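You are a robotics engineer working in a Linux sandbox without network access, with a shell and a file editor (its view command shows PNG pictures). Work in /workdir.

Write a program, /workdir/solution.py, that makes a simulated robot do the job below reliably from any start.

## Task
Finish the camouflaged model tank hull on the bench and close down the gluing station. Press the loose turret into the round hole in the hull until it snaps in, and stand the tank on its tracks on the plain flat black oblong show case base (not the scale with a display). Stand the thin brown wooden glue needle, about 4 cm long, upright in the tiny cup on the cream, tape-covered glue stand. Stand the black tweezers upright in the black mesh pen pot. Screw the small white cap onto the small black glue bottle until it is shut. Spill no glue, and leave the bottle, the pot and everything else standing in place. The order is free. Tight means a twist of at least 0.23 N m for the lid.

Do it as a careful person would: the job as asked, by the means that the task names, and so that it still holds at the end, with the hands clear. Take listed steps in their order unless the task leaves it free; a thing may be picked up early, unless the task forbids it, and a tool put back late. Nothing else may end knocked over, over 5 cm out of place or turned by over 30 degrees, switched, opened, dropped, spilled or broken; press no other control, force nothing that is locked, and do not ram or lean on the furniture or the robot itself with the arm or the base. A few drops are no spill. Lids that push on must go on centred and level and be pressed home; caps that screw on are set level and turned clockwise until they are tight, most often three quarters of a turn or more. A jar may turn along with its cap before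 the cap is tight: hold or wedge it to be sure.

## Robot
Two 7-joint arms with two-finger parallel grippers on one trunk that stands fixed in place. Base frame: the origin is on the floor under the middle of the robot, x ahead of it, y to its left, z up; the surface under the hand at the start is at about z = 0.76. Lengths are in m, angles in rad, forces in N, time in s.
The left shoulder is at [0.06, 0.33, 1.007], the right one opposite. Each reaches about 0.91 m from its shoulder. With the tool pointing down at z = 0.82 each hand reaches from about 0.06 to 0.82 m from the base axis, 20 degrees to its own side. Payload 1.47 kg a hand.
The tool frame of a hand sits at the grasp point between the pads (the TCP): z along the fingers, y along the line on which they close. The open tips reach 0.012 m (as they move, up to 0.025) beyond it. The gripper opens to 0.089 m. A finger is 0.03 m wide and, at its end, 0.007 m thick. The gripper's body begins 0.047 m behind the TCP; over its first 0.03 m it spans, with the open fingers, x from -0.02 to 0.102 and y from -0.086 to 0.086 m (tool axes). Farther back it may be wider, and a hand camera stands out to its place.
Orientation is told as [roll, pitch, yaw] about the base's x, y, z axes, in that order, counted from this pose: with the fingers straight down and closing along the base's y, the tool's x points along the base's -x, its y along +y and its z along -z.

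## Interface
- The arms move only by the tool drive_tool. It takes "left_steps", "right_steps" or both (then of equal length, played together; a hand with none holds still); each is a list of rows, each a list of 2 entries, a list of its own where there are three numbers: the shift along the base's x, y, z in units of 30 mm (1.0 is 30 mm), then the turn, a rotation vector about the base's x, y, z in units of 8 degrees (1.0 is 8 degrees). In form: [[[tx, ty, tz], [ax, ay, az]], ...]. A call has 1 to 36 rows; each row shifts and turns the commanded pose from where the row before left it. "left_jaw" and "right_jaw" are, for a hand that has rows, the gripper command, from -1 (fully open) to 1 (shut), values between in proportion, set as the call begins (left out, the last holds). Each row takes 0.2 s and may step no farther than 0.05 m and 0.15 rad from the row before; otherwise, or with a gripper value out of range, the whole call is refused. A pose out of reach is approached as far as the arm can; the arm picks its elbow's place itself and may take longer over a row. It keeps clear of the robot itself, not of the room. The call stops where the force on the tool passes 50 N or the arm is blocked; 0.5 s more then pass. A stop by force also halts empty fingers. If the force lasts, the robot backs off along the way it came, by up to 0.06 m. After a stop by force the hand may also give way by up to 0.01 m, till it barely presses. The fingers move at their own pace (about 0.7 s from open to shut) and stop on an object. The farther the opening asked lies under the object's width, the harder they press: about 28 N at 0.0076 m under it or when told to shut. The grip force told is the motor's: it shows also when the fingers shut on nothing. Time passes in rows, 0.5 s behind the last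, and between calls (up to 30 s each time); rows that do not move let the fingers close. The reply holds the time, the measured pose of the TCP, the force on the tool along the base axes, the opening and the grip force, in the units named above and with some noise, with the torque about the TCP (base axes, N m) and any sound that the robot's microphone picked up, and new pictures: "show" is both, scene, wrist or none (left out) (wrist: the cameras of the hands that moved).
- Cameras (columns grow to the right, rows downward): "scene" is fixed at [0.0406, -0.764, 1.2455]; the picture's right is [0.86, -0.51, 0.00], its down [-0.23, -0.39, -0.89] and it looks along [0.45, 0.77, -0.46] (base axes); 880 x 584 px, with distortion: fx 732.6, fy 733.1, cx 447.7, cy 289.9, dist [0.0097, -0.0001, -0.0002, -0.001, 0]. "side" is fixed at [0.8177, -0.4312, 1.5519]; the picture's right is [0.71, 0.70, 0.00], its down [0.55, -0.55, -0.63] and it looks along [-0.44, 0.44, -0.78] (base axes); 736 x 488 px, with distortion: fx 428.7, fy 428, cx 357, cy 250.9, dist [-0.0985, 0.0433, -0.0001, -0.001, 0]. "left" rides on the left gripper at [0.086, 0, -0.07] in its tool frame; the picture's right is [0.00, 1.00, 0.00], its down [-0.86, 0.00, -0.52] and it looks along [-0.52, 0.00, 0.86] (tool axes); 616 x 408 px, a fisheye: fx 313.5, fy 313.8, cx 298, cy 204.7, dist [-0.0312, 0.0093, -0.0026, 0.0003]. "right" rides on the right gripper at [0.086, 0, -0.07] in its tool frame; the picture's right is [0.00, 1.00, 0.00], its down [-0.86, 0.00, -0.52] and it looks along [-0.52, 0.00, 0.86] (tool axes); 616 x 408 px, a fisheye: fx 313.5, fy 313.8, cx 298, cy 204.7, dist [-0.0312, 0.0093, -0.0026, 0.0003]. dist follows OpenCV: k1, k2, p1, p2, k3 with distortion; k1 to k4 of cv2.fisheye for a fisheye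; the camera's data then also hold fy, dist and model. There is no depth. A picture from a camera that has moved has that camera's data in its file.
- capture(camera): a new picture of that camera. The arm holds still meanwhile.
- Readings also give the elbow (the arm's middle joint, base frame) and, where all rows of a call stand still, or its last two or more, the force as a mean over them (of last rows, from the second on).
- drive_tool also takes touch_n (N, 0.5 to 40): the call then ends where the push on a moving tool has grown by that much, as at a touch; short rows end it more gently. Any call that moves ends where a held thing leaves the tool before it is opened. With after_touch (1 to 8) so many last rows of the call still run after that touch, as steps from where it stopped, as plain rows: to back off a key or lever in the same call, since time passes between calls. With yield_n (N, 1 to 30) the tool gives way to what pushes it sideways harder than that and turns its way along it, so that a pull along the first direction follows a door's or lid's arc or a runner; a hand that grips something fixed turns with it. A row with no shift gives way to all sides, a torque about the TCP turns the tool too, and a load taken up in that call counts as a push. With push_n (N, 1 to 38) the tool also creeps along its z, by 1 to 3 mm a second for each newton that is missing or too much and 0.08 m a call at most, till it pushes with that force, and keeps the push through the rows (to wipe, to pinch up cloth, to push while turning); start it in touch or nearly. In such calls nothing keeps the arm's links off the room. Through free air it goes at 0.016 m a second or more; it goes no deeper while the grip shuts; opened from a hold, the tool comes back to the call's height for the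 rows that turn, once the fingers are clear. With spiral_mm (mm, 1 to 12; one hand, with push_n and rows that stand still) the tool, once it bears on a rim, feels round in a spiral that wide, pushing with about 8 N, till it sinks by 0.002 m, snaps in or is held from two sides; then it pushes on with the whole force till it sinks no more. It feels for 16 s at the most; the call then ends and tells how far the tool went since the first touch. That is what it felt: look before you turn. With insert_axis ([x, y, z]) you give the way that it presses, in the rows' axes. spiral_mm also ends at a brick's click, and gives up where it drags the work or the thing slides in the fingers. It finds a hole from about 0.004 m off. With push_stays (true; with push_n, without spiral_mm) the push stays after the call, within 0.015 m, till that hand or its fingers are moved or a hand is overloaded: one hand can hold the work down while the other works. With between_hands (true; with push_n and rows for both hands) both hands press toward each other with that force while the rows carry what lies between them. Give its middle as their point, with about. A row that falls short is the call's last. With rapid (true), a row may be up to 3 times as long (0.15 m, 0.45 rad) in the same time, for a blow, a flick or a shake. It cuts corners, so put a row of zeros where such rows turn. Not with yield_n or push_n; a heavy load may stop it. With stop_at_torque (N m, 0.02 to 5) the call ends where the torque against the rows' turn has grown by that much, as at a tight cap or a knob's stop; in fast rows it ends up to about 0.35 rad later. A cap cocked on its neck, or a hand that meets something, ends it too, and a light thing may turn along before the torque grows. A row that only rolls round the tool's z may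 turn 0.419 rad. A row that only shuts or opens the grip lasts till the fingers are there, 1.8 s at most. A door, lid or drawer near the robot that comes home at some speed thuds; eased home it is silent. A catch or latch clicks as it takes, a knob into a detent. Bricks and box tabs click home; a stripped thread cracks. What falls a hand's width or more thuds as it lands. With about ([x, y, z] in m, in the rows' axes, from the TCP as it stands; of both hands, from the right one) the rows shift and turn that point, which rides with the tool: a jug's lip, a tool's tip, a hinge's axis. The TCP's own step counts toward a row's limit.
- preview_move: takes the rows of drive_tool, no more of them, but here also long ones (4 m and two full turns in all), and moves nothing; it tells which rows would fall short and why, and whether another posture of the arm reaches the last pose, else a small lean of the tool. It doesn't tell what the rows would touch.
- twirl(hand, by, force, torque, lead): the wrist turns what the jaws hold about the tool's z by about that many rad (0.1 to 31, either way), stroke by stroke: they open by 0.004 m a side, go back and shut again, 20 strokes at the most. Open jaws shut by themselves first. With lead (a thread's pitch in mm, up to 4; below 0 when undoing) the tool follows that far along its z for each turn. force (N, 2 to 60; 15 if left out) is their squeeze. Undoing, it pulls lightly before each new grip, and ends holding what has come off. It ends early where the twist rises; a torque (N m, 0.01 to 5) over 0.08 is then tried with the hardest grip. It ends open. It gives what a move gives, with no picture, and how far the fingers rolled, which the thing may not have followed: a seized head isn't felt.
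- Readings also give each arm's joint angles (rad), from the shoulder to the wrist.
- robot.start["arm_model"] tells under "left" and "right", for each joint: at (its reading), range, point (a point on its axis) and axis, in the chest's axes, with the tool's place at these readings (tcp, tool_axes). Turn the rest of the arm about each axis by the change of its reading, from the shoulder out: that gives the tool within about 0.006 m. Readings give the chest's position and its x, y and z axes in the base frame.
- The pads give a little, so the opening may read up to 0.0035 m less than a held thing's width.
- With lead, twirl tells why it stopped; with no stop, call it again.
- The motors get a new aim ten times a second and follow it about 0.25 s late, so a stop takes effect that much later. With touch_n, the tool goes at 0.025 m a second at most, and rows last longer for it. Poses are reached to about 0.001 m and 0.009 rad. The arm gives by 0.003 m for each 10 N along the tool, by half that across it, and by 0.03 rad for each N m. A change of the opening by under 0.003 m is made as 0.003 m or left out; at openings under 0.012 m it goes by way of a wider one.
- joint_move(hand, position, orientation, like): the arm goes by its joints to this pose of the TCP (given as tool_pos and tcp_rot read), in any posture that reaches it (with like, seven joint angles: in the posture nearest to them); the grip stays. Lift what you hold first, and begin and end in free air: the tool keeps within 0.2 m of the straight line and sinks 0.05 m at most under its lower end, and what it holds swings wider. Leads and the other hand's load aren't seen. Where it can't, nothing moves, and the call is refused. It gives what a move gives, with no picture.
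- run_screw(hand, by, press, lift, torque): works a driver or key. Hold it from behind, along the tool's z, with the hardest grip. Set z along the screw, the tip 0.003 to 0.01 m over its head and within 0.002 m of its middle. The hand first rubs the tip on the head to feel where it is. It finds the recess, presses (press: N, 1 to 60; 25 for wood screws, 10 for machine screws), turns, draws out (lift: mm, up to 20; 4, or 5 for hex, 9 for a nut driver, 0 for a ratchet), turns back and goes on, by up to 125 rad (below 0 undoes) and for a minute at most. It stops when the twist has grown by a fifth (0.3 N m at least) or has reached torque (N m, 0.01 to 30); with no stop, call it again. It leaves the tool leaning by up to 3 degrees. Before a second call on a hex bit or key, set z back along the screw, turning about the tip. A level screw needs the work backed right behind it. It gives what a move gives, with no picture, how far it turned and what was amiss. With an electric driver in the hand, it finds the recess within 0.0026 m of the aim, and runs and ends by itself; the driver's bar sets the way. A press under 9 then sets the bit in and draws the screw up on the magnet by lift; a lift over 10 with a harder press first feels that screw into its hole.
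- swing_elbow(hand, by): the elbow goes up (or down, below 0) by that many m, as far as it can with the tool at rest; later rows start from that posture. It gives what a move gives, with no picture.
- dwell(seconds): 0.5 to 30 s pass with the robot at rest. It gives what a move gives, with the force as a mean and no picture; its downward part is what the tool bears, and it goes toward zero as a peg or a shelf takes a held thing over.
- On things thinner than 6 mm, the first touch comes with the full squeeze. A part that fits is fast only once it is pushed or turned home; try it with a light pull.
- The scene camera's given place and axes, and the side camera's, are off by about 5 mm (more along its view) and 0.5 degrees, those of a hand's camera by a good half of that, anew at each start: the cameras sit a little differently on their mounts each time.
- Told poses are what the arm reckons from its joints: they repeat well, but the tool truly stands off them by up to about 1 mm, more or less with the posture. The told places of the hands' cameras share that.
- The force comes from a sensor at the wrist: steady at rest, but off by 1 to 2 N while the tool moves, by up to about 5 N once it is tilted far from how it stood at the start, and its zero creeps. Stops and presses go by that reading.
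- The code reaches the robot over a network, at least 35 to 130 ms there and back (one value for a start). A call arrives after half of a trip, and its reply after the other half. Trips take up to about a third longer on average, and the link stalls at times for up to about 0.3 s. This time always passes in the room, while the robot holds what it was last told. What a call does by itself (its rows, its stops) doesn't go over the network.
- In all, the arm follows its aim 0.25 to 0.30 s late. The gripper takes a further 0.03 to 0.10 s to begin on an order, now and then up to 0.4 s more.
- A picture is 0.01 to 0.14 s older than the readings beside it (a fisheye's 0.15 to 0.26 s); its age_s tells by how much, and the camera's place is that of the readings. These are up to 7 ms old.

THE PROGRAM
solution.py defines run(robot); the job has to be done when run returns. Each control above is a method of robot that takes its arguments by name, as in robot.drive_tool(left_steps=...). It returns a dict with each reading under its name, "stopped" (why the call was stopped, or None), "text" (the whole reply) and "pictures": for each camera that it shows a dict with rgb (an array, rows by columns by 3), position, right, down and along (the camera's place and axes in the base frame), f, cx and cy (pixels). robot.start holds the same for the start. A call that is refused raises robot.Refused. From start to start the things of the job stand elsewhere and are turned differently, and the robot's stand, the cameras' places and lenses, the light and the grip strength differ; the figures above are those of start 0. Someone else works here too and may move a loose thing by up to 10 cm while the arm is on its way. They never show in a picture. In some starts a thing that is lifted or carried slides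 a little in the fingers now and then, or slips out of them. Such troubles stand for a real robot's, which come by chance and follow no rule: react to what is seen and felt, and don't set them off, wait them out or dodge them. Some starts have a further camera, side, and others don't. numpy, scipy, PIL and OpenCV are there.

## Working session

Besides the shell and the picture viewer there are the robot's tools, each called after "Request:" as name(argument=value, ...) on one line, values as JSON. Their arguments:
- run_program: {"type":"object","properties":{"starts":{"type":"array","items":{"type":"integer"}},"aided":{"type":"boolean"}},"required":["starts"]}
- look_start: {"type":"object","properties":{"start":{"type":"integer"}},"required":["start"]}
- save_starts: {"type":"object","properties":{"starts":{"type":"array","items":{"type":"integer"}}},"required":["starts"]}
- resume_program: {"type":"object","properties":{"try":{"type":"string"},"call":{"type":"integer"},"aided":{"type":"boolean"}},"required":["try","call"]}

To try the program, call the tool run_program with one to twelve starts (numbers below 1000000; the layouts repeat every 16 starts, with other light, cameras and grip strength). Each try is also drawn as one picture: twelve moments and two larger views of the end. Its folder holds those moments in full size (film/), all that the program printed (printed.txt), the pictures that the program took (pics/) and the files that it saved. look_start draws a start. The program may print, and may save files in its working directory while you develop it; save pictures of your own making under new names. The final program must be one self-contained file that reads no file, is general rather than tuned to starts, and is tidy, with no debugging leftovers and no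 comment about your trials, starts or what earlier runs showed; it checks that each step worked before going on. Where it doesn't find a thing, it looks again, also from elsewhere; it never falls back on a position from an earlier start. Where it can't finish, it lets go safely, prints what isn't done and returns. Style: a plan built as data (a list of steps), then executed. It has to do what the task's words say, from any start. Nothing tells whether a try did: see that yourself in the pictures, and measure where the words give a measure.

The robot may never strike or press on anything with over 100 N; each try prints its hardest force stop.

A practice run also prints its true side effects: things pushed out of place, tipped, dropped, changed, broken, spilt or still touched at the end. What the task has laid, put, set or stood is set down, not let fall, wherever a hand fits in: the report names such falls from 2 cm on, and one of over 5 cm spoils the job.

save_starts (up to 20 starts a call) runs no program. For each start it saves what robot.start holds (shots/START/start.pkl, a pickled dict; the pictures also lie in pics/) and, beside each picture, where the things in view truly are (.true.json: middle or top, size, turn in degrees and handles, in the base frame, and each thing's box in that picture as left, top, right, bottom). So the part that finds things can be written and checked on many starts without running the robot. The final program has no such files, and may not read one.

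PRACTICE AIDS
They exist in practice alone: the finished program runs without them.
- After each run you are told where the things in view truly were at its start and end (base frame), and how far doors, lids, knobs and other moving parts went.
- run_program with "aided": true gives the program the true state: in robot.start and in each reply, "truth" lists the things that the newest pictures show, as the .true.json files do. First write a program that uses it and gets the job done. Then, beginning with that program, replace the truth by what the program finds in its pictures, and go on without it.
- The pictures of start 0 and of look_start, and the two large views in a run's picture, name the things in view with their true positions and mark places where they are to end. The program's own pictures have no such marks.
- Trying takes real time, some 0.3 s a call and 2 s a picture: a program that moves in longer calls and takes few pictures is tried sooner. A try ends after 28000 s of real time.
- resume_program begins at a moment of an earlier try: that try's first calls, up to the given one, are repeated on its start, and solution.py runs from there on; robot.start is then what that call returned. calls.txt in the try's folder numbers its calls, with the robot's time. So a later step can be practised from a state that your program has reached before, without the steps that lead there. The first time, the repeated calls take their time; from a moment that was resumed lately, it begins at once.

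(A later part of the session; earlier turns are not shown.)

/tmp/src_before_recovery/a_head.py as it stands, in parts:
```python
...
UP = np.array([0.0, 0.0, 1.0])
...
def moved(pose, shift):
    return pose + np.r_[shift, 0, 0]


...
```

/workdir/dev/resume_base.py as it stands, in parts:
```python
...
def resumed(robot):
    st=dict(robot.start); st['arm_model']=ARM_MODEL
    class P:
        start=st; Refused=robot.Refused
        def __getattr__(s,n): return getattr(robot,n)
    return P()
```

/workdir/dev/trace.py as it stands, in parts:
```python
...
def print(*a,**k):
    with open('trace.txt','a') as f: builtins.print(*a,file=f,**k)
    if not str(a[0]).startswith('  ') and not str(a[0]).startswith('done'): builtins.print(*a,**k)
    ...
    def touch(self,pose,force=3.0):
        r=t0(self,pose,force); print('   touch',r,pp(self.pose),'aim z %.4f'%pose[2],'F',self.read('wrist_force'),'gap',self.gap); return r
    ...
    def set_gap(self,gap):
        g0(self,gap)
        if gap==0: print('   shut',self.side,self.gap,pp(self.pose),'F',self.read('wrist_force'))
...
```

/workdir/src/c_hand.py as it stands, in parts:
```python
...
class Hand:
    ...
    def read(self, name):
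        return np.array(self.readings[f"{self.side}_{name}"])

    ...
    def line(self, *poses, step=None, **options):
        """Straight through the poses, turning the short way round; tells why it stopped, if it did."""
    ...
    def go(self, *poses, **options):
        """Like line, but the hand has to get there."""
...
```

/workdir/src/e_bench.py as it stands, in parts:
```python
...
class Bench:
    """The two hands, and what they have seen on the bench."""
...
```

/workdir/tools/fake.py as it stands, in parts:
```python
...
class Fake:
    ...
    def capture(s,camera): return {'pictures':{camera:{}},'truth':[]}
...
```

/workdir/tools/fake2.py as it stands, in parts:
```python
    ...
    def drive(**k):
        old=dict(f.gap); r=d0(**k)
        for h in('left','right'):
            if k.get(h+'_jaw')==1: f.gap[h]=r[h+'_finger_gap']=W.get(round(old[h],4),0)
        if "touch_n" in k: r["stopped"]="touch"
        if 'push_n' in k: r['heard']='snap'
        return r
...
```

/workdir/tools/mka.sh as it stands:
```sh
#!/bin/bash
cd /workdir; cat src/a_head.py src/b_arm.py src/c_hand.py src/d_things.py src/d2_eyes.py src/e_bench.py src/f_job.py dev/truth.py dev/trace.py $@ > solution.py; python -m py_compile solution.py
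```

```bash
cd /workdir; cut -c1-190 runs/048_start36/trace.txt | sed -n '/done: stand the tweezers/,/done: stand the needle/p'; grep -n "chip" runs/048_start36/trace.txt | head; tail -5 runs/048_start36/printed.txt
```

```text
done: stand the tweezers in the pen pot
   reach () right [ 0.3  -0.44  1.12] [45. 31.] ->  cost 0.0 cpu 0.2 t 284
   reach ('needle',) left [0.3358 0.1533 0.8261] [225.  31.] ->  cost 0.0 cpu 0.2 t 288
   located [20] needle 1.00 [0.3105 0.124 ] -0 err [-1.2 -1. ] -0.2
   reach () left [0.3  0.44 1.12] [225.  31.] ->  cost 0.0 cpu 0.1 t 293
   reach ('cup',) right [ 0.3807 -0.0783  0.8451] [90. 31.] ->  cost 0.0 cpu 0.1 t 299
   located [21] cup 0.98 [ 0.3822 -0.0409] 0 err [-0.9  0.4] 0.0
   reach ('needle',) right [0.2725 0.1242 0.8261] [-0. 31.] -> [0.2956 0.1241 0.7846] [-0. 63.] cost 0.3 cpu 1.0 t 309
   located [22] needle 0.98 [0.3108 0.1249] 1 err [-1.  -0.1] 0.7
   touch True [0.2969 0.1242 0.7841] [ 1. 63.] aim z 0.7806 F [ 1.6  1.7 -1.4] gap 0.0136
   shut right 0.0 [0.2964 0.126  0.7835] [ 1. 63.] F [2.1 4.  2.9]
   reach () right [ 0.3  -0.44  1.12] [225.  31.] ->  cost 0.0 cpu 0.2 t 328
   handy cpu 2.2 [(3.4, 0.31, 0.06, 1), (3.4, 0.31, 0.06, 46), (4.6, 0.5, 0.14, 271), (4.7, 0.3, 0.0, 271), (4.8, 0.5, 0.14, 226), (4.8, 0.31, 0.06, 91)]
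   reach ('needle',) left [0.3488 0.1253 0.8261] [181.  31.] -> [0.3146 0.1249 0.789 ] [181.  38.] cost 4.0 cpu 5.0 t 344
      [23 t=344] glue needle: [0.323, 0.125, 0.762] -90.0 -> [0.342, 0.02, 0.762] 79.0 tilt 90
   located [23] ['needle'] [[]] None
   reach () left [0.3  0.44 1.12] [225.  31.] ->  cost 0.0 cpu 0.2 t 352
   reach () left [0.3369 0.3369 0.9761] [225.  31.] ->  cost 0.0 cpu 0.1 t 355
   reach () left [0.49   0.498  0.9761] [270.  31.] ->  cost 0.0 cpu 0.1 t 358
   reach () left [0.6    0.348  0.9761] [270.  31.] ->  cost 0.0 cpu 0.1 t 360
   reach () left [0.58   0.138  0.9761] [270.  31.] ->  cost 0.0 cpu 0.1 t 363
   reach () left [0.3369 0.1269 0.9761] [225.  31.] ->  cost 0.0 cpu 0.1 t 366
   reach () left [0.3  0.44 1.12] [225.  31.] ->  cost 0.0 cpu 0.1 t 370
   reach () right [ 0.31   -0.272   0.9761] [270.  31.] ->  cost 0.0 cpu 0.1 t 373
   reach () right [ 0.49   -0.422   0.9761] [270.  31.] ->  cost 0.0 cpu 0.2 t 376
   reach () right [ 0.5731 -0.2831  0.9761] [315.  31.] ->  cost 0.0 cpu 0.1 t 379
   reach () right [ 0.5531 -0.0731  0.9761] [315.  31.] ->  cost 0.0 cpu 0.2 t 382
   reach () right [ 0.2831 -0.0731  0.9761] [315.  31.] ->  cost 0.0 cpu 0.2 t 385
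   reach () right [ 0.3  -0.44  1.12] [270.  31.] ->  cost 0.0 cpu 0.1 t 389
   found needle 0.81 [0.3285 0.0226] -12 err [-24.6   4.7] 179.3
   reach ('needle',) right [0.2912 0.0302 0.8261] [-12.  31.] -> [0.3247 0.0233 0.789 ] [-12.  38.] cost 4.0 cpu 7.2 t 403
   located [34] needle 1.00 [0.3308 0.0216] -11 err [-22.3   3.7] 179.6
   touch True [0.3267 0.0227 0.7889] [-12.  38.] aim z 0.7850 F [ 0.5  1.1 -1. ] gap 0.0115
   shut right 0.0037 [0.3269 0.0227 0.7884] [-11.  38.] F [0.3 1.5 2.4]
   reach () right [0.306  0.0599 0.8234] [ 1. 38.] -> [0.306  0.0599 0.7884] [ 1. 38.] cost 3.5 cpu 0.2 t 412
   touch True [0.3069 0.0598 0.7887] [ 1. 38.] aim z 0.7734 F [ 0.8  1.1 -1. ] gap 0.0037
setback, stand the needle in the glue cup: the fingers shut to 0.0000 m, which is not the needle, so the needle has been laid out afresh
   reach () right [ 0.3  -0.44  1.12] [315.  31.] ->  cost 0.0 cpu 0.1 t 427
   reach ('needle',) left [0.3377 0.0867 0.8261] [225.  31.] ->  cost 0.0 cpu 0.3 t 431
      [35 t=431] glue needle: [0.342, 0.02, 0.762] 79.0 -> [0.322, 0.06, 0.762] 92.0 tilt 90
   located [35] needle 0.96 [0.3107 0.0597] 1 err [-22.5  -0.7] 179.2
   reach () left [0.3  0.44 1.12] [270.  31.] ->  cost 0.0 cpu 0.1 t 435
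   reach ('cup',) right [ 0.3442 -0.0409  0.8451] [ 0. 31.] ->  cost 0.0 cpu 0.1 t 443
   located [36] cup 1.00 [ 0.3817 -0.041 ] 0 err [-1.4  0.3] 0.0
   reach ('needle',) right [0.2728 0.0589 0.8261] [ 1. 31.] -> [0.2958 0.0594 0.7846] [ 1. 63.] cost 0.3 cpu 0.4 t 446
   located [37] needle 0.93 [0.3112 0.0597] 2 err [-22.1  -0.7] -179.6
   touch True [0.2965 0.0599 0.7842] [ 2. 63.] aim z 0.7806 F [ 1.5  1.9 -0.8] gap 0.0136
   shut right 0.0037 [0.2967 0.059  0.7836] [ 2. 63.] F [ 0.5 -0.2  5.6]
   reach ('cup',) right [ 0.3951 -0.0488  0.8593] [330. -18.] -> [ 0.3942 -0.0483  0.8273] [330. -18.] cost 0.4 cpu 1.1 t 459
   heard thud t 463
   reach () right [ 0.3548 -0.0141  0.8621] [315.  31.] ->  cost 0.0 cpu 0.2 t 467
      [38 t=467] glue needle: [0.322, 0.06, 0.762] 92.0 -> [0.379, -0.04, 0.795] 13.0 tilt 24
   located [38] filled cup 1.00 [ 0.3745 -0.0382] 0 err [-8.6  3.1] 0.0
done: stand the needle in the glue cup
setback, stand the needle in the glue cup: the fingers shut to 0.0000 m, which is not the needle, so the needle has been laid out afresh
```

```bash
cd /workdir; cut -c1-170 runs/048_start34/trace.txt | sed -n '/done: stand the tweezers/,$p' | awk '/touch/{n++; if(n>6){next}} !/touch/{if(n>6)print "   ("n" touches)"; n=0} {print}' | head -90
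```

```text
done: stand the tweezers in the pen pot
   reach () right [ 0.3  -0.44  1.12] [90. 31.] ->  cost 0.0 cpu 0.1 t 296
   reach ('needle',) left [0.3367 0.1487 0.8261] [225.  31.] ->  cost 0.0 cpu 0.3 t 300
   located [20] needle 0.98 [0.3114 0.1238] 0 err [-0.4 -1.2] 0.3
   reach () left [0.3  0.44 1.12] [225.  31.] ->  cost 0.0 cpu 0.1 t 304
   reach ('cup',) right [ 0.3818 -0.0788  0.8451] [90. 31.] ->  cost 0.0 cpu 0.1 t 310
   located [21] cup 1.00 [ 0.3825 -0.0403] 0 err [-0.6  1. ] 0.0
   reach ('needle',) right [0.2734 0.1235 0.8261] [ 0. 31.] -> [0.2964 0.1237 0.7846] [ 0. 63.] cost 1.9 cpu 0.7 t 320
   located [22] needle 1.00 [0.3107 0.1258] 0 err [-1.1  0.8] 0.3
   touch True [0.2959 0.1253 0.7849] [ 0. 63.] aim z 0.7806 F [-0.5 -0.7  0.7] gap 0.0136
   shut right 0.0 [0.2959 0.1264 0.7846] [ 1. 63.] F [-1.1 -0.5  5.6]
   reach () right [ 0.3  -0.44  1.12] [225.  31.] ->  cost 0.0 cpu 0.1 t 338
   handy cpu 3.1 [(3.7, 0.45, 0.16, 270), (3.8, 0.45, 0.16, 225), (4.0, 0.46, 0.22, 225), (4.3, 0.46, 0.22, 180), (4.7, 0.4, 0.26, 180), (4.7, 0.4, 0.26, 225)]
   reach ('needle',) left [0.3487 0.126  0.8261] [180.  31.] -> [0.3145 0.1258 0.789 ] [180.  38.] cost 6.4 cpu 8.5 t 358
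      [23 t=358] glue needle: [0.323, 0.125, 0.762] -90.0 -> [0.352, 0.026, 0.762] 75.0 tilt 90
   located [23] ['needle'] [[]] None
   reach () left [0.3  0.44 1.12] [270.  31.] ->  cost 0.0 cpu 0.1 t 363
   reach () left [0.31   0.348  0.9761] [270.  31.] ->  cost 0.0 cpu 0.1 t 365
   reach () left [0.49   0.498  0.9761] [270.  31.] ->  cost 0.0 cpu 0.1 t 369
   reach () left [0.6    0.348  0.9761] [270.  31.] ->  cost 0.0 cpu 0.1 t 372
   reach () left [0.58   0.138  0.9761] [270.  31.] ->  cost 0.0 cpu 0.1 t 375
   reach () left [0.3369 0.1269 0.9761] [225.  31.] ->  cost 0.0 cpu 0.1 t 379
   reach () left [0.3  0.44 1.12] [270.  31.] ->  cost 0.0 cpu 0.1 t 383
   reach () right [ 0.31   -0.272   0.9761] [270.  31.] ->  cost 0.0 cpu 0.1 t 386
   reach () right [ 0.49   -0.422   0.9761] [270.  31.] ->  cost 0.0 cpu 0.1 t 388
   reach () right [ 0.5731 -0.2831  0.9761] [315.  31.] ->  cost 0.0 cpu 0.1 t 391
   reach () right [ 0.5531 -0.0731  0.9761] [315.  31.] ->  cost 0.0 cpu 0.1 t 394
   reach () right [ 0.2831 -0.0731  0.9761] [315.  31.] ->  cost 0.0 cpu 0.1 t 397
   reach () right [ 0.3  -0.44  1.12] [270.  31.] ->  cost 0.0 cpu 0.1 t 402
   found needle 0.36 [0.5192 0.2437] -82 err [156.3 220.6] 113.0
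   reach ('needle',) left [0.5139 0.2813 0.8261] [-82.  31.] -> [0.5187 0.2475 0.789 ] [-82.  38.] cost 4.0 cpu 2.9 t 410
   located [34] ['needle'] [[0.27, 0.26]] None
   reach () left [0.3  0.44 1.12] [270.  31.] ->  cost 0.0 cpu 0.1 t 413
   reach () left [0.31   0.348  0.9761] [270.  31.] ->  cost 0.0 cpu 0.1 t 416
   reach () left [0.49   0.498  0.9761] [270.  31.] ->  cost 0.0 cpu 0.1 t 418
   reach () left [0.6    0.348  0.9761] [270.  31.] ->  cost 0.0 cpu 0.2 t 421
   reach () left [0.58   0.138  0.9761] [270.  31.] ->  cost 0.0 cpu 0.1 t 424
   reach () left [0.3369 0.1269 0.9761] [225.  31.] ->  cost 0.0 cpu 0.2 t 428
   reach () left [0.3  0.44 1.12] [225.  31.] ->  cost 0.0 cpu 0.1 t 436
   reach () right [ 0.31   -0.272   0.9761] [270.  31.] ->  cost 0.0 cpu 0.1 t 439
   reach () right [ 0.49   -0.422   0.9761] [270.  31.] ->  cost 0.0 cpu 0.1 t 441
   reach () right [ 0.5731 -0.2831  0.9761] [315.  31.] ->  cost 0.0 cpu 0.1 t 444
   reach () right [ 0.5531 -0.0731  0.9761] [315.  31.] ->  cost 0.0 cpu 0.1 t 447
   reach () right [ 0.2831 -0.0731  0.9761] [315.  31.] ->  cost 0.0 cpu 0.1 t 450
   reach () right [ 0.3  -0.44  1.12] [270.  31.] ->  cost 0.0 cpu 0.1 t 454
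   found needle 0.37 [0.341  0.0288] 171 err [-21.9   5.7] 5.5
   reach ('needle',) right [0.3035 0.0351 0.8261] [351.  31.] -> [0.3437 0.0284 0.7891] [351.  25.] cost 9.0 cpu 7.0 t 467
   located [45] needle 1.00 [0.3403 0.0297] 345 err [-22.6   6.6] 180.0
   reach () right [ 0.3  -0.44  1.12] [225.  31.] ->  cost 0.0 cpu 0.2 t 474
   reach ('needle',) right [0.3036 0.0396 0.8261] [345.  31.] -> [0.3376 0.0304 0.7891] [345. -25.] cost 9.0 cpu 6.6 t 488
   located [46] needle 0.91 [0.34 0.03] 345 err [-22.9   6.9] -179.5
   touch True [0.3369 0.0323 0.7893] [-15. -25.] aim z 0.7851 F [-0.6 -0.2  1.1] gap 0.0112
   shut right 0.0035 [0.3378 0.0324 0.7888] [-15. -25.] F [-1.  -1.   4.7]
   reach () right [0.45   0.1627 0.8238] [-90. -25.] -> [0.45   0.1627 0.7888] [-90. -25.] cost 3.8 cpu 0.3 t 501
   touch True [0.4506 0.1632 0.7891] [-90. -25.] aim z 0.7738 F [-0.4 -0.1  0.6] gap 0.0035
setback, stand the needle in the glue cup: the fingers shut to 0.0000 m, which is not the needle, so the needle has been laid out afresh
   reach () right [ 0.3  -0.44  1.12] [135.  31.] ->  cost 0.0 cpu 0.2 t 519
   reach ('needle',) left [0.4775 0.1873 0.8261] [225.  31.] ->  cost 0.0 cpu 0.2 t 522
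      [47 t=522] model tank hull: [0.396, 0.051, 0.771] -95.0 -> [0.401, 0.052, 0.771] -93.0 tilt 0
      [47 t=522] glue needle: [0.352, 0.026, 0.762] 75.0 -> [0.451, 0.146, 0.762] 1.0 tilt 90
   located [47] needle 0.88 [0.4502 0.1563] 271 err [-1.  21.6] -179.7
   reach () left [0.3  0.44 1.12] [315.  31.] ->  cost 0.0 cpu 0.1 t 528
   reach ('cup',) left [ 0.3825 -0.0023  0.8451] [270.  31.] ->  cost 0.0 cpu 0.2 t 537
   located [48] cup 1.00 [ 0.3827 -0.0428] 0 err [-0.4 -1.5] 0.0
   reach ('needle',) left [0.4493 0.1943 0.8261] [271.  31.] -> [0.4498 0.1712 0.7846] [271.  63.] cost 0.3 cpu 1.3 t 546
   located [49] needle 0.89 [0.4514 0.1558] 270 err [ 0.2 21.1] 179.3
   touch True [0.4508 0.1723 0.785 ] [-90.  63.] aim z 0.7806 F [-0.1  0.6  1.2] gap 0.0131
   shut left 0.0035 [0.4519 0.1717 0.7846] [-90.  63.] F [0.3 1.1 9. ]
   reach ('cup',) left [ 0.3524 -0.0427  0.8534] [180. -36.] -> [ 0.3514 -0.0427  0.8214] [180. -36.] cost 0.0 cpu 0.8 t 565
   reach () left [ 0.4096 -0.0159  0.8621] [225.  31.] ->  cost 0.0 cpu 0.3 t 574
      [50 t=574] glue needle: [0.451, 0.146, 0.762] 1.0 -> [0.379, -0.043, 0.795] -73.0 tilt 24
   located [50] filled cup 1.00 [ 0.3751 -0.0435] 0 err [-8.  -2.2] 0.0
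done: stand the needle in the glue cup
   reach () left [0.3  0.44 1.12] [180.  31.] ->  cost 0.0 cpu 0.2 t 583
   reach ('turret',) left [0.6632 0.304  0.8301] [270.  31.] ->  cost 0.0 cpu 0.2 t 587
   located [51] turret 0.96 [0.6605 0.2671] -179 err [-0.5 -0.3] -0.0
   reach () left [0.3  0.44 1.12] [180.  31.] ->  cost 0.0 cpu 0.1 t 591
   reach ('hull',) left [0.4172 0.0771 0.8361] [225.  31.] ->  cost 0.1 cpu 0.2 t 596
   located [52] hull 0.77 [0.3968 0.0519] 178 err [-0.7 -0.3] 0.8
   reach ('turret',) left [0.6225 0.2665 0.8301] [ 1. 31.] -> [0.6605 0.2671 0.7967] [1. 0.] cost 0.0 cpu 0.3 t 604
   located [53] turret 0.90 [0.6631 0.2685] -179 err [2.1 1.1] -0.1
   touch False [0.6628 0.2686 0.798 ] [1. 0.] aim z 0.7967 F [ 0.1 -0.3  0.4] gap 0.0419
   shut left 0.0352 [0.6629 0.2686 0.7982] [1. 0.] F [ 0.1 -0.3  0.5]
   reach ('hull',) left [0.3966 0.0519 0.8322] [-2.  0.] -> [0.3966 0.0519 0.8212] [-2.  0.] cost 0.0 cpu 0.1 t 616
   touch True [0.3971 0.0466 0.8155] [-2.  0.] aim z 0.8034 F [0.2 0.1 0.9] gap 0.0352
   touch True [0.3974 0.0512 0.8148] [-2. -0.] aim z 0.8034 F [ 0.2 -0.3  0. ] gap 0.0352
   touch True [0.3958 0.0525 0.8146] [-2. -0.] aim z 0.8034 F [0.2 0.1 0.5] gap 0.0352
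   touch True [0.398  0.0531 0.8145] [-2.  0.] aim z 0.8034 F [-0.2 -0.2  0.7] gap 0.0352
   touch True [0.3944 0.0504 0.8152] [-2. -0.] aim z 0.8034 F [ 0.1 -0.2  0. ] gap 0.0352
   touch True [0.3972 0.0503 0.8149] [-2.  0.] aim z 0.8034 F [ 0.2 -0.2  0.1] gap 0.0352
```

```bash
cd /workdir; cat shots/*/pics/*.true.json | grep -o '"name": "[^"]*"' | sort | uniq -c | sort -k3 | awk '{$2="";print}' | tr '\n' ';'; echo; grep -n "def grasp_needle\|needle" dev/baseline1.txt | head -20; sed -n '/^def take/,/^def carry/p' dev/baseline1.txt; ls runs/048_start36 | head -80 | tr '\n' ' '; ls runs/048_start36/film
```

```text
12  "black tweezers leaf";88  "black tweezers";88  "case";36  "clear backing film";12  "curing box drawer";80  "curing box power switch";24  "curing box start button";20  "curing box";20  "dusting brush";28  "foil offcut";72  "foil snippet";88  "glue cup";88  "glue needle";20  "grey turret tray";52  "holographic foil sheet";88  "lens glue bottle";60  "lid";4  "magnifying glass";8  "model hatch";88  "model road wheel";60  "model stowage box";88  "model tank hull";4  "model turret";108  "pen pot";20  "rolled tape scrap";44  "show case";32  "small parts tin";8  "taped glue stand";68  "used foil sheet";
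671:    "needle": [],
931:    "needle": Look([Cue(YELLOW, ring(0.5, 2), [ring(9, 0)], 0.18),
1167:    "needle": Grip(0.0008, 0, [(0, 63 * DEG, 0), (0, 57 * DEG, 2.5), (0, 49 * DEG, 5)],
1428:def stand_needle(bench):
1429:    """Lower the needle, pin first, till it is just off the cup's floor, leaning a little toward the near rim."""
1439:    way = carry(bench, "needle", "cup", placings)
1459:    Step("stand the needle in the glue cup", stand_needle, "cup", "filled cup"),
1502:        bench.search("curing box", "bottle", "pot", "case", "hull", "cup", "turret", "cap", "tweezers", "needle")
def take(bench, name, way):
    """From the way's first pose, go down to the thing, which may lie on top of something, and shut the fingers."""
    hand, grip, (_, above, pose) = way.hand, GRIPS[name], way.poses
    hand.set_gap(way.gap)
    hand.go(above)
    hand.touch(pose if grip.bite is None else moved(pose, -UP * 0.004), 2.5)
    higher = max(hand.place[2] - pose[2] - 0.0015, 0)
    if higher > 0.027:
        raise Setback(f"the hand met something on its way down to the {name}")
    if grip.bite:
        hand.line(moved(hand.pose, -UP * grip.bite))
    hand.set_gap(0)
    if not 0.5 < hand.gap / grip.width < 1.5:
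        raise Setback(f"the fingers shut to {hand.gap:.4f} m, which is not the {name}")
    thing = bench.things.pop(name)
    hand.hold = Hold(name, Thing(thing.point(0, higher), thing.angle), hand.pose)


def carry(bench, name, target, placings):
000_v.pkl 001_v.pkl 002_v.pkl 003_v.pkl 004_v.pkl 005_v.pkl 006_v.pkl 007_v.pkl 008_v.pkl 009_v.pkl 010_v.pkl 011_v.pkl 012_v.pkl 013_v.pkl 014_v.pkl 015_v.pkl 016_v.pkl 017_v.pkl 018_v.pkl 019_v.pkl 020_v.pkl 021_v.pkl 022_v.pkl 023_v.pkl 024_v.pkl 025_v.pkl 026_v.pkl 027_v.pkl 028_v.pkl 029_v.pkl 030_v.pkl 031_v.pkl 032_v.pkl 033_v.pkl 034_v.pkl 035_v.pkl 036_v.pkl 037_v.pkl 038_v.pkl 039_v.pkl 040_v.pkl 041_v.pkl 042_v.pkl 043_v.pkl 044_v.pkl 045_v.pkl 046_v.pkl 047_v.pkl 048_v.pkl calls.txt film film.png pics printed.txt solution.py trace.txt 00_0s.png
01_27s.png
02_72s.png
03_95s.png
04_123s.png
05_165s.png
06_207s.png
07_260s.png
08_322s.png
09_403s.png
10_498s.png
11_611s.png
```

```bash
cd /workdir; for d in runs/0{37,41,42,44,45,48}_start*; do [ -f $d/trace.txt ] && grep -A1 "touch.* 63\.\] aim" $d/trace.txt | tr -d '\n' | sed "s|^|${d#runs/} |; s/aim z [0-9.]*//g; s/  */ /g; s/--/\n   /g"; echo; done | cut -c1-200
```

```text
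037_start18 touch True [0.2969 0.125 0.7846] [-0. 63.] F [ 0.2 -0.4 0.9] gap 0.0135 shut right 0.0035 [0.2972 0.1259 0.7842] [-0. 63.] F [-1.1 -0.9 5.9]
037_start19 touch True [0.2466 0.1233 0.7851] [-0. 63.] F [0.2 2.1 0.2] gap 0.0137 shut right 0.0036 [0.247 0.1226 0.7848] [-0. 63.] F [-0.5 -0.4 6.8]
037_start20 touch True [0.2976 0.1252 0.7848] [ 0. 63.] F [1.5 3.2 3. ] gap 0.0139 shut right 0.0036 [0.2981 0.1254 0.7846] [ 1. 63.] F [1.5 3.4 7.7]


037_start23 touch True [0.2475 0.1238 0.7852] [ 1. 63.] F [-0.7 0.8 2.8] gap 0.0128 shut right 0.0035 [0.248 0.1243 0.7849] [ 1. 63.] F [-1. -1.2 8.4]
037_start24 touch True [0.297 0.1245 0.7847] [-0. 63.] F [-0.4 -0.3 0.3] gap 0.0131 shut right 0.0036 [0.2971 0.1249 0.7843] [-0. 64.] F [-0.6 -1.9 5.9]
037_start25 touch True [0.2962 0.1267 0.7848] [ 0. 63.] F [0.4 0.2 1. ] gap 0.0136 shut right 0.0036 [0.2963 0.127 0.7844] [ 0. 63.] F [-0.6 -1.5 6.9]




042_start22 touch True [0.4072 0.1773 0.785 ] [-2. 63.] F [-1.3 0.9 1.3] gap 0.0136 shut right 0.0035 [0.4071 0.1787 0.7848] [-3. 63.] F [-1.8 -0.4 5.6]
042_start23 touch True [0.2644 0.0536 0.7849] [ 7. 63.] F [-0.4 -1.5 3.9] gap 0.0133 shut left 0.0035 [0.2649 0.0537 0.7846] [ 8. 63.] F [-2.4 -1.1 14.1]
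042_start25 touch True [0.2957 0.1244 0.7847] [ 1. 63.] F [0.3 0.1 0.5] gap 0.0136 shut right 0.0036 [0.2968 0.1235 0.7844] [ 1. 63.] F [-0.1 -1.6 6.3]

044_start18 touch True [0.2979 0.1232 0.7844] [ 1. 63.] F [-0.1 -0.1 0.7] gap 0.0132 shut right 0.0035 [0.2985 0.1226 0.7842] [ 1. 63.] F [-0.4 -1.6 6.1]

044_start20 touch True [0.2982 0.1245 0.7849] [ 0. 63.] F [1.4 3.3 3.1] gap 0.0137 shut right 0.0036 [0.2987 0.1247 0.7844] [ 0. 63.] F [1.7 3.3 7.6]
    touch True [0.4675 0.0216 0.7849] [-2. 63.] F [0.9 3.5 2.7] gap 0.0137 shut right 0.0036 [0.4685 0.0209 0.7845] [-2. 63.] F [0.9 2.8 7.4]
044_start24 touch True [0.2973 0.1247 0.7848] [ 1. 63.] F [-0.3 0.5 0.4] gap 0.0131 shut right 0.0036 [0.2976 0.1249 0.7844] [ 1. 64.] F [-0.7 -1.2 6.1]

045_start31 touch True [0.2469 0.1272 0.7848] [-0. 63.] F [-0.4 0. 0.9] gap 0.0137 shut right 0.0035 [0.247 0.1281 0.7845] [-0. 63.] F [-0.2 0.8 6.1]
048_start31 touch True [0.2481 0.1247 0.7849] [-0. 63.] F [0.1 0.2 1. ] gap 0.0137 shut right 0.0035 [0.248 0.1251 0.7845] [ 0. 63.] F [-0.5 -1.3 7.6]
048_start32 touch True [0.2473 0.1282 0.7854] [-1. 63.] F [0.3 0.6 0.8] gap 0.0137 shut right 0.0036 [0.2464 0.128 0.785 ] [-1. 63.] F [-0.2 -2. 7.6]
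048_start33 touch True [0.2475 0.078 0.7848] [-0. 63.] F [0.6 1.8 1.7] gap 0.0136 shut right 0.0036 [0.2475 0.0786 0.7846] [-0. 63.] F [0.8 2.4 8.6]
048_start34 touch True [0.2959 0.1253 0.7849] [ 0. 63.] F [-0.5 -0.7 0.7] gap 0.0136 shut right 0.0 [0.2959 0.1264 0.7846] [ 1. 63.] F [-1.1 -0.5 5.6]
    touch True [0.4508 0.1723 0.785 ] [-90. 63.] F [-0.1 0.6 1.2] gap 0.0131 shut left 0.0035 [0.4519 0.1717 0.7846] [-90. 63.] F [0.3 1.1 9. ]
048_start35 touch True [0.2465 0.1265 0.7844] [ 0. 63.] F [ 0.1 -0.3 0.6] gap 0.0136 shut right 0.0035 [0.2469 0.1266 0.784 ] [ 0. 63.] F [ 0. -1. 6.3]
048_start36 touch True [0.2969 0.1242 0.7841] [ 1. 63.] F [ 1.6 1.7 -1.4] gap 0.0136 shut right 0.0 [0.2964 0.126 0.7835] [ 1. 63.] F [2.1 4. 2.9]
    touch True [0.2965 0.0599 0.7842] [ 2. 63.] F [ 1.5 1.9 -0.8] gap 0.0136 shut right 0.0037 [0.2967 0.059 0.7836] [ 2. 63.] F [ 0.5 -0.2 5.6]
```

```bash
cd /workdir; export OMP_NUM_THREADS=1; cat tools/show.py; python tools/show.py 048s36:22 048s36:23 048s34:22 048s34:23; grep -n "" runs/048_start36/calls.txt | sed -n '/ 30[0-9]\.[0-9] s\|t=30[0-9]/p' | head -3; head -3 runs/048_start36/calls.txt
```

```text
"""show.py run:idx[:half] ... -> view/show.png (centre crops)"""
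import sys; sys.path.insert(0,'/workdir/tools')
from pv import *
ims=[]
for a in sys.argv[1:]:
    r,i,*h=a.split(':'); h=int(h[0]) if h else 130
    d=glob.glob('runs/%s_start%s'%tuple(r.split('s')))[0]
    p=load(glob.glob(d+'/%03d_*.pkl'%int(i))[0]); im=p['rgb']; cx,cy=int(p['cx']),int(p['cy'])
    c=im[max(cy-h,0):cy+h,max(cx-h,0):cx+h]; c=cv2.resize(gam(c),(400,400),interpolation=cv2.INTER_CUBIC); cv2.putText(c,a,(4,14),0,0.5,(0,255,255)); ims.append(c)
while len(ims)%min(len(ims),4): ims.append(0*ims[0])
n=min(len(ims),4); cv2.imwrite('view/show.png',np.vstack([np.hstack(ims[k:k+n]) for k in range(0,len(ims),n)]))
175:175 301.9 s drive_tool
176:176 304.5 s joint_move
177:177 307.0 s joint_move
1 0.2 s preview_move
2 2.5 s drive_tool
3 2.6 s preview_move
```

View /workdir/runs/048_start36/film.png

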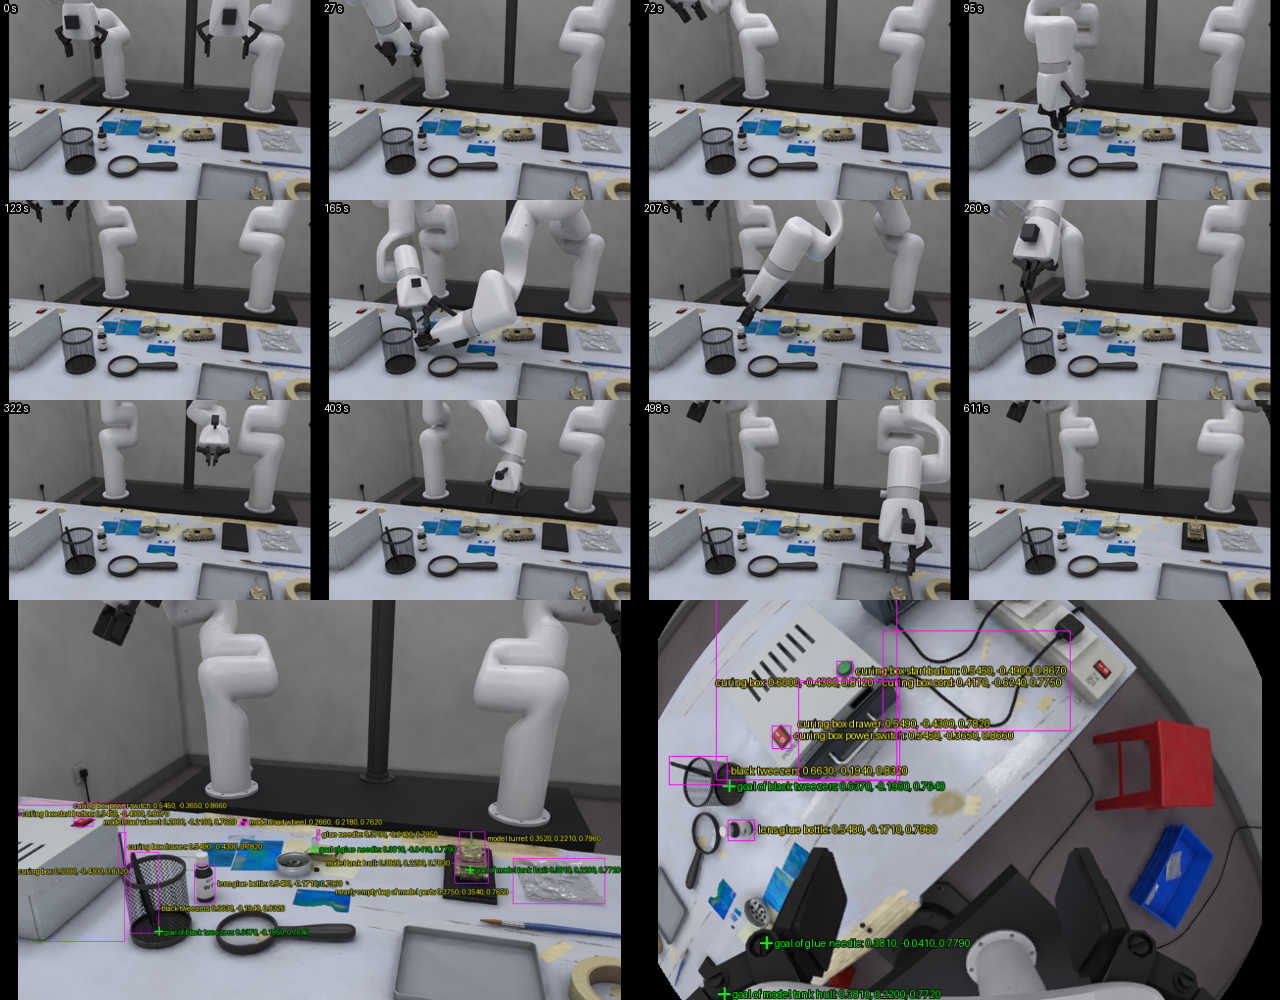

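```bash
cd /workdir; export OMP_NUM_THREADS=1; python tools/show.py 048s36:20:170 048s36:22:170 048s36:23:170 048s36:34:170 048s36:35:170 048s36:36:170 048s36:37:170 048s36:38:170 048s34:22:170 048s34:23:170 048s34:45:170 048s34:46:170
```

```text
(no output)
```

View /workdir/view/show.png

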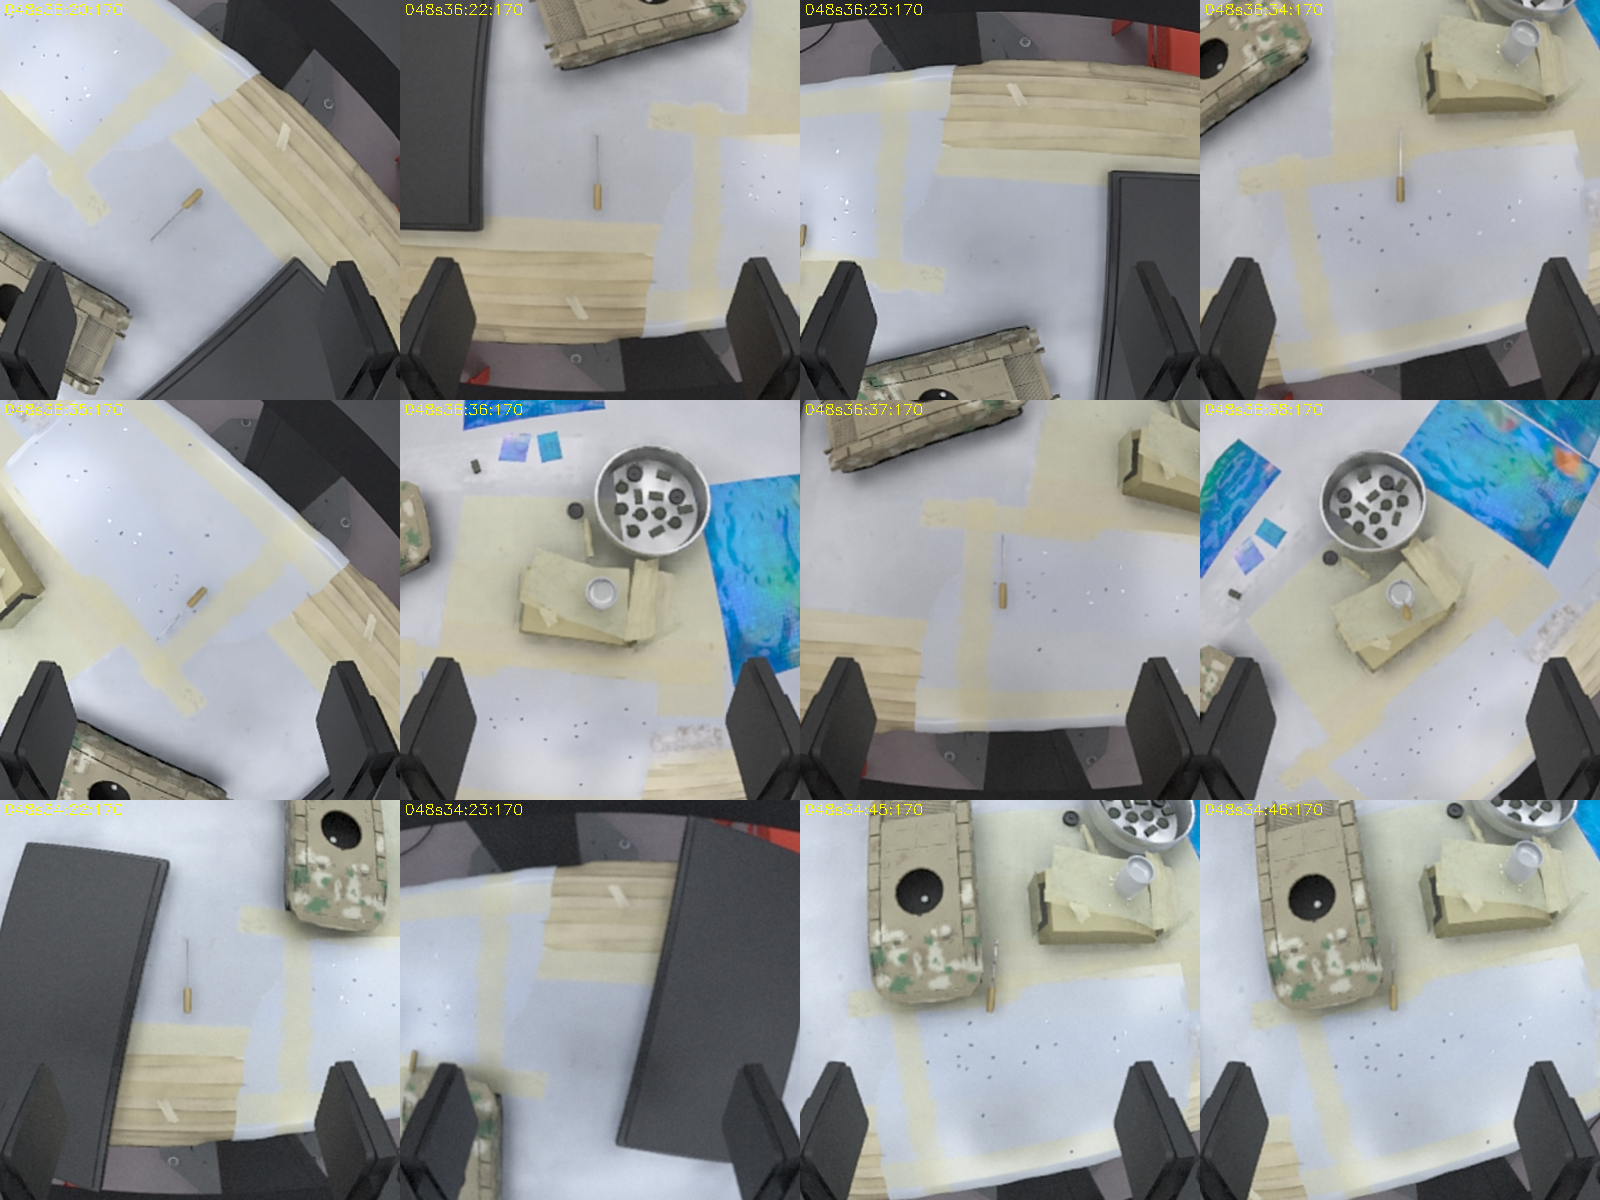

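```bash
cd /workdir; sed -n 178,192p runs/048_start36/calls.txt; cat dev/resume_base.py; grep -n "" runs/048_start34/calls.txt | awk -F'[: ]' '$3>315 && $3<340' | cut -d: -f2
```

```text
178 308.7 s drive_tool
179 308.7 s capture
180 310.4 s drive_tool
181 312.0 s drive_tool
182 314.9 s drive_tool
183 315.7 s drive_tool
184 316.9 s drive_tool
185 318.4 s drive_tool
186 319.5 s drive_tool
187 321.7 s drive_tool
188 324.0 s joint_move
189 326.3 s joint_move
190 328.0 s drive_tool
191 329.5 s drive_tool
192 337.9 s drive_tool

ARM_MODEL={'left': {'at': [0.66846, -0.35971, -0.27925, 2.19213, -0.10088, 1.29783, -2.70823], 'range': [[-3.05433, 3.05433], [-2.02458, 2.05949], [-3.05433, 3.05433], [-0.05236, 3.15905], [-3.05433, 3.05433], [-1.65806, 3.10669], [-3.05433, 3.05433]], 'point': [[0.06, 0.33, 0.0], [0.06, 0.33, 0.0], [-0.021, 0.3939, 0.2742], [0.0251, 0.376, 0.292], [0.3466, 0.2358, 0.2739], [0.3466, 0.2358, 0.2739], [0.4155, 0.2039, 0.1769]], 'axis': [[0.0, 0.0, -1.0], [0.6197, 0.7848, 0.0], [0.2763, -0.2182, -0.936], [0.3932, 0.9143, -0.0971], [-0.8739, 0.4044, 0.2697], [0.42, 0.9075, -0.0001], [0.0001, 0.0, 1.0]], 'slides': [False, False, False, False, False, False, False], 'tcp': [0.4155, 0.2039, 0.0271], 'tool_axes': [[-1.0, 0.0, 0.0001], [0.0, 1.0, 0.0], [-0.0001, 0.0, -1.0]]}, 'right': {'at': [1.05558, -0.36565, -0.37158, 2.02615, -0.13073, 1.46136, -2.42199], 'range': [[-3.05433, 3.05433], [-2.02458, 2.05949], [-3.05433, 3.05433], [-0.05236, 3.15905], [-3.05433, 3.05433], [-1.65806, 3.10669], [-3.05433, 3.05433]], 'point': [[0.06, -0.33, 0.0], [0.06, -0.33, 0.0], [0.0084, -0.4212, 0.2736], [0.0475, -0.3908, 0.2911], [0.3162, -0.168, 0.3293], [0.3162, -0.168, 0.3293], [0.3731, -0.118, 0.2321]], 'axis': [[0.0, 0.0, 1.0], [-0.8702, 0.4927, 0.0], [-0.1762, -0.3112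, 0.9339], [-0.6437, 0.7541, 0.1299], [0.7463, 0.6562, -0.1115], [-0.6603, 0.751, 0.0003], [-0.0019, -0.0012, -1.0]], 'slides': [False, False, False, False, False, False, False], 'tcp': [0.3728, -0.1181, 0.0823], 'tool_axes': [[-1.0, -0.0017, 0.0019], [-0.0017, 1.0, -0.0012], [-0.0019, -0.0012, -1.0]]}}
def resumed(robot):
    st=dict(robot.start); st['arm_model']=ARM_MODEL
    class P:
        start=st; Refused=robot.Refused
        def __getattr__(s,n): return getattr(robot,n)
    return P()
181 316.4 s joint_move
182 318.4 s joint_move
183 320.0 s drive_tool
184 320.1 s capture
185 321.9 s drive_tool
186 323.6 s drive_tool
187 326.4 s drive_tool
188 327.2 s drive_tool
189 328.6 s drive_tool
190 330.0 s drive_tool
191 331.0 s drive_tool
192 333.1 s drive_tool
193 335.2 s joint_move
194 336.6 s joint_move
195 338.1 s drive_tool
196 339.5 s drive_tool
```

```bash
cd /workdir; cat > dev/e23.py <<'E'

def run(robot):
    bench=Bench(resumed(robot)); hand=bench.hands[1]
    def tell(tag):
        rep=robot.capture(camera='right'); T=[t for t in rep['truth'] if 'needle' in t['name']]
        cv2.imwrite('x_%s.png'%tag,cv2.resize(rep['pictures']['right']['rgb'][150:330,200:400,::-1],None,fx=3,fy=3,interpolation=cv2.INTER_CUBIC))
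        if not T: T=[t for t in robot.capture(camera='scene')['truth'] if 'needle' in t['name']]
        print(tag,np.round(hand.pose,4),hand.gap,hand.read('gripper_force'),hand.read('wrist_force'),T)
    tell('a'); hand.drive(np.zeros((3,6))); tell('b')
    hand.go(moved(hand.pose,UP*0.02)); tell('c')
    hand.set_gap(0.01); tell('d')
    hand.go(moved(hand.pose,UP*0.02)); tell('e')
    hand.set_gap(0.04); tell('f')
E
tools/mka.sh dev/resume_base.py dev/e23.py
```

```text
(no output)
```

Request:
resume_program(try="runs/048_start36", call=184, aided=true)

```text
start 36: the program ran to its end; ended at 324 s after 12 calls; force stops 0; side effects: none; picture: runs/049_start36/film.png
truly, at the start (base frame, m): model tank hull middle [0.409, 0.103, 0.771], turned 19.0 degrees; case top [0.38, 0.22, 0.772], turned -90.0 degrees; glue needle middle [0.323, 0.125, 0.762], turned -90.0 degrees; glue cup top [0.381, -0.041, 0.779], turned -90.0 degrees; black tweezers middle [0.317, -0.26, 0.764], turned 174.0 degrees; pen pot top [0.637, -0.195, 0.764], turned -162.0 degrees; lens glue bottle middle [0.544, -0.172, 0.796], turned -138.0 degrees; curing box power switch middle [0.545, -0.365, 0.866], turned to 8.0 degrees (shut 8.0, open -8.0); used foil sheet middle [0.41, -0.212, 0.76], its own corners [[0.359, -0.193, 0.76], [0.373, -0.251, 0.76], [0.46, -0.231, 0.76], [0.447, -0.172, 0.76]], 100% lying open; lid middle [0.53, -0.22, 0.768], turned -90.0 degrees; black tweezers leaf middle [0.325, -0.265, 0.764], turned to -0.0 degrees (shut 0.0, open 2.0); clear backing film middle [0.338, -0.196, 0.76], its own corners [[0.321, -0.174, 0.76], [0.334, -0.223, 0.76], [0.355, -0.217, 0.76], [0.342, -0.169, 0.76]], 100% lying open; show case middle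 [0.38, 0.22, 0.766], turned -90.0 degrees; holographic foil sheet middle [0.395, -0.141, 0.76], its own corners [[0.332, -0.115, 0.76], [0.349, -0.192, 0.765], [0.458, -0.168, 0.76], [0.441, -0.09, 0.76]], 100% lying open; curing box start button middle [0.545, -0.49, 0.867], slid to -0.0 (shut 0.0, open 0.004); curing box middle [0.6, -0.43, 0.812], turned -90.0 degrees
truly, at the end (base frame, m): model tank hull middle [0.409, 0.103, 0.771], turned 19.0 degrees; case top [0.38, 0.22, 0.772], turned -90.0 degrees; glue needle middle [0.342, 0.02, 0.762], turned 79.0 degrees; glue cup top [0.381, -0.041, 0.779], turned -90.0 degrees; black tweezers middle [0.663, -0.194, 0.832], turned -178.0 degrees; pen pot top [0.637, -0.195, 0.764], turned -162.0 degrees; lens glue bottle middle [0.548, -0.171, 0.796], turned -143.0 degrees; show case middle [0.38, 0.22, 0.766], turned -90.0 degrees; taped glue stand middle [0.377, -0.039, 0.779], turned -97.0 degrees; model stowage box middle [0.455, 0.03, 0.761], turned 20.0 degrees; rolled tape scrap middle [0.412, -0.034, 0.762], turned 7.0 degrees; model road wheel middle [0.426, -0.028, 0.762], turned -69.0 degrees; foil snippet middle [0.466, 0.008, 0.76], its own corners [[0.458, 0.017, 0.76], [0.456, 0.001, 0.76], [0.474, -0.001, 0.76], [0.476, 0.015, 0.76]], 100% lying open; model hatch middle [0.415, -0.057, 0.765], turned -40.0 degrees; foil snippet middle [0.465, -0.012, 0.76], its own corners [[0.455, -0.008, 0.76], [0.457, -0.02, 0.76], [0.475, -0.016, 0.76], [0.473, -0.004, 0.76]], 100% lying open; model stowage box middle [0.415, -0.069, 0.766], turned -61.0 degrees
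truly, parts that move: curing box power switch turns from 8 (shut) to -8 (open) degrees: 8 at the start, 8 to 8 on the way, 8 at the end; black tweezers leaf turns from 0 (shut) to 2 (open) degrees: -0 at the start, -0 to -0 on the way, -0 at the end; curing box start button slides from 0 (shut) to 4 (open) mm: -0 at the start, -0 to -0 on the way, -0 at the end; zero button slides from 0 (shut) to 4 (open) mm: -0 at the start, -0 to -0 on the way, -0 at the end; count button slides from 0 (shut) to 5 (open) mm: -0 at the start, -0 to -0 on the way, -0 at the end; bench scale tare button slides from 0 (shut) to 2 (open) mm: -0 at the start, -0 to -0 on the way, -0 at the end; curing box drawer slides from 0 (shut) to 150 (open) mm: 0 at the start, 0 to 0 on the way, 0 at the end; fume fan switch turns from 8 (shut) to -8 (open) degrees: 8 at the start, 8 to 8 on the way, 8 at the end
a [0.2965 0.126  0.7834 0.0151 1.103 ] 0.0 20.5 [2.1 4.  2.9] [{'name': 'glue needle', 'centre': [0.342, 0.02, 0.762], 'size': [0.004, 0.003, 0.035], 'yaw': 79.0, 'tilt': 90, 'foot_top_z': [0.759, 0.764]}]
b [0.2965 0.126  0.7834 0.0151 1.103 ] 0.0 20.5 [2.1 4.1 2.9] [{'name': 'glue needle', 'centre': [0.342, 0.02, 0.762], 'size': [0.004, 0.003, 0.035], 'yaw': 79.0, 'tilt': 90, 'foot_top_z': [0.759, 0.764]}]
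c [0.2968 0.1267 0.8046 0.0158 1.107 ] 0.0 20.0 [ 1.4  1.9 -1.9] [{'name': 'glue needle', 'centre': [0.342, 0.02, 0.762], 'size': [0.004, 0.003, 0.035], 'yaw': 79.0, 'tilt': 90, 'foot_top_z': [0.759, 0.764]}]
d [0.2969 0.1266 0.8046 0.0158 1.107 ] 0.0099 0.1 [ 1.5  1.9 -1.8] [{'name': 'glue needle', 'centre': [0.342, 0.02, 0.762], 'size': [0.004, 0.003, 0.035], 'yaw': 79.0, 'tilt': 90, 'foot_top_z': [0.759, 0.764]}]
e [0.2972 0.1267 0.8259 0.0138 1.107 ] 0.0099 0.0 [ 1.6  1.9 -1.8] [{'name': 'glue needle', 'centre': [0.342, 0.02, 0.762], 'size': [0.004, 0.003, 0.035], 'yaw': 79.0, 'tilt': 90, 'foot_top_z': [0.759, 0.764]}]
f [0.297  0.127  0.8256 0.0158 1.107 ] 0.04 0.1 [ 1.4  1.9 -1.8] [{'name': 'glue needle', 'centre': [0.342, 0.02, 0.762], 'size': [0.004, 0.003, 0.035], 'yaw': 79.0, 'tilt': 90, 'foot_top_z': [0.759, 0.764]}]
```

```bash
cd /workdir; cat > dev/e23.py <<'E'

def run(robot):
    bench=Bench(resumed(robot)); hand=bench.hands[1]
    def tell(tag):
        rep=robot.capture(camera='right'); T=[t for t in rep['truth'] if 'needle' in t['name']]
        if not T: T=[t for t in robot.capture(camera='scene')['truth'] if 'needle' in t['name']]
        print(tag,np.round(hand.pose,4),hand.gap,hand.read('wrist_force'),[(t['centre'],t['yaw']) for t in T])
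    tell('above')
    hand.touch(moved(hand.pose,-UP*0.039),2.5); tell('touched')
    hand.line(moved(hand.pose,-UP*0.003)); tell('bitten')
    hand.set_gap(0); tell('shut')
E
tools/mka.sh dev/resume_base.py dev/e23.py
```

```text
(no output)
```

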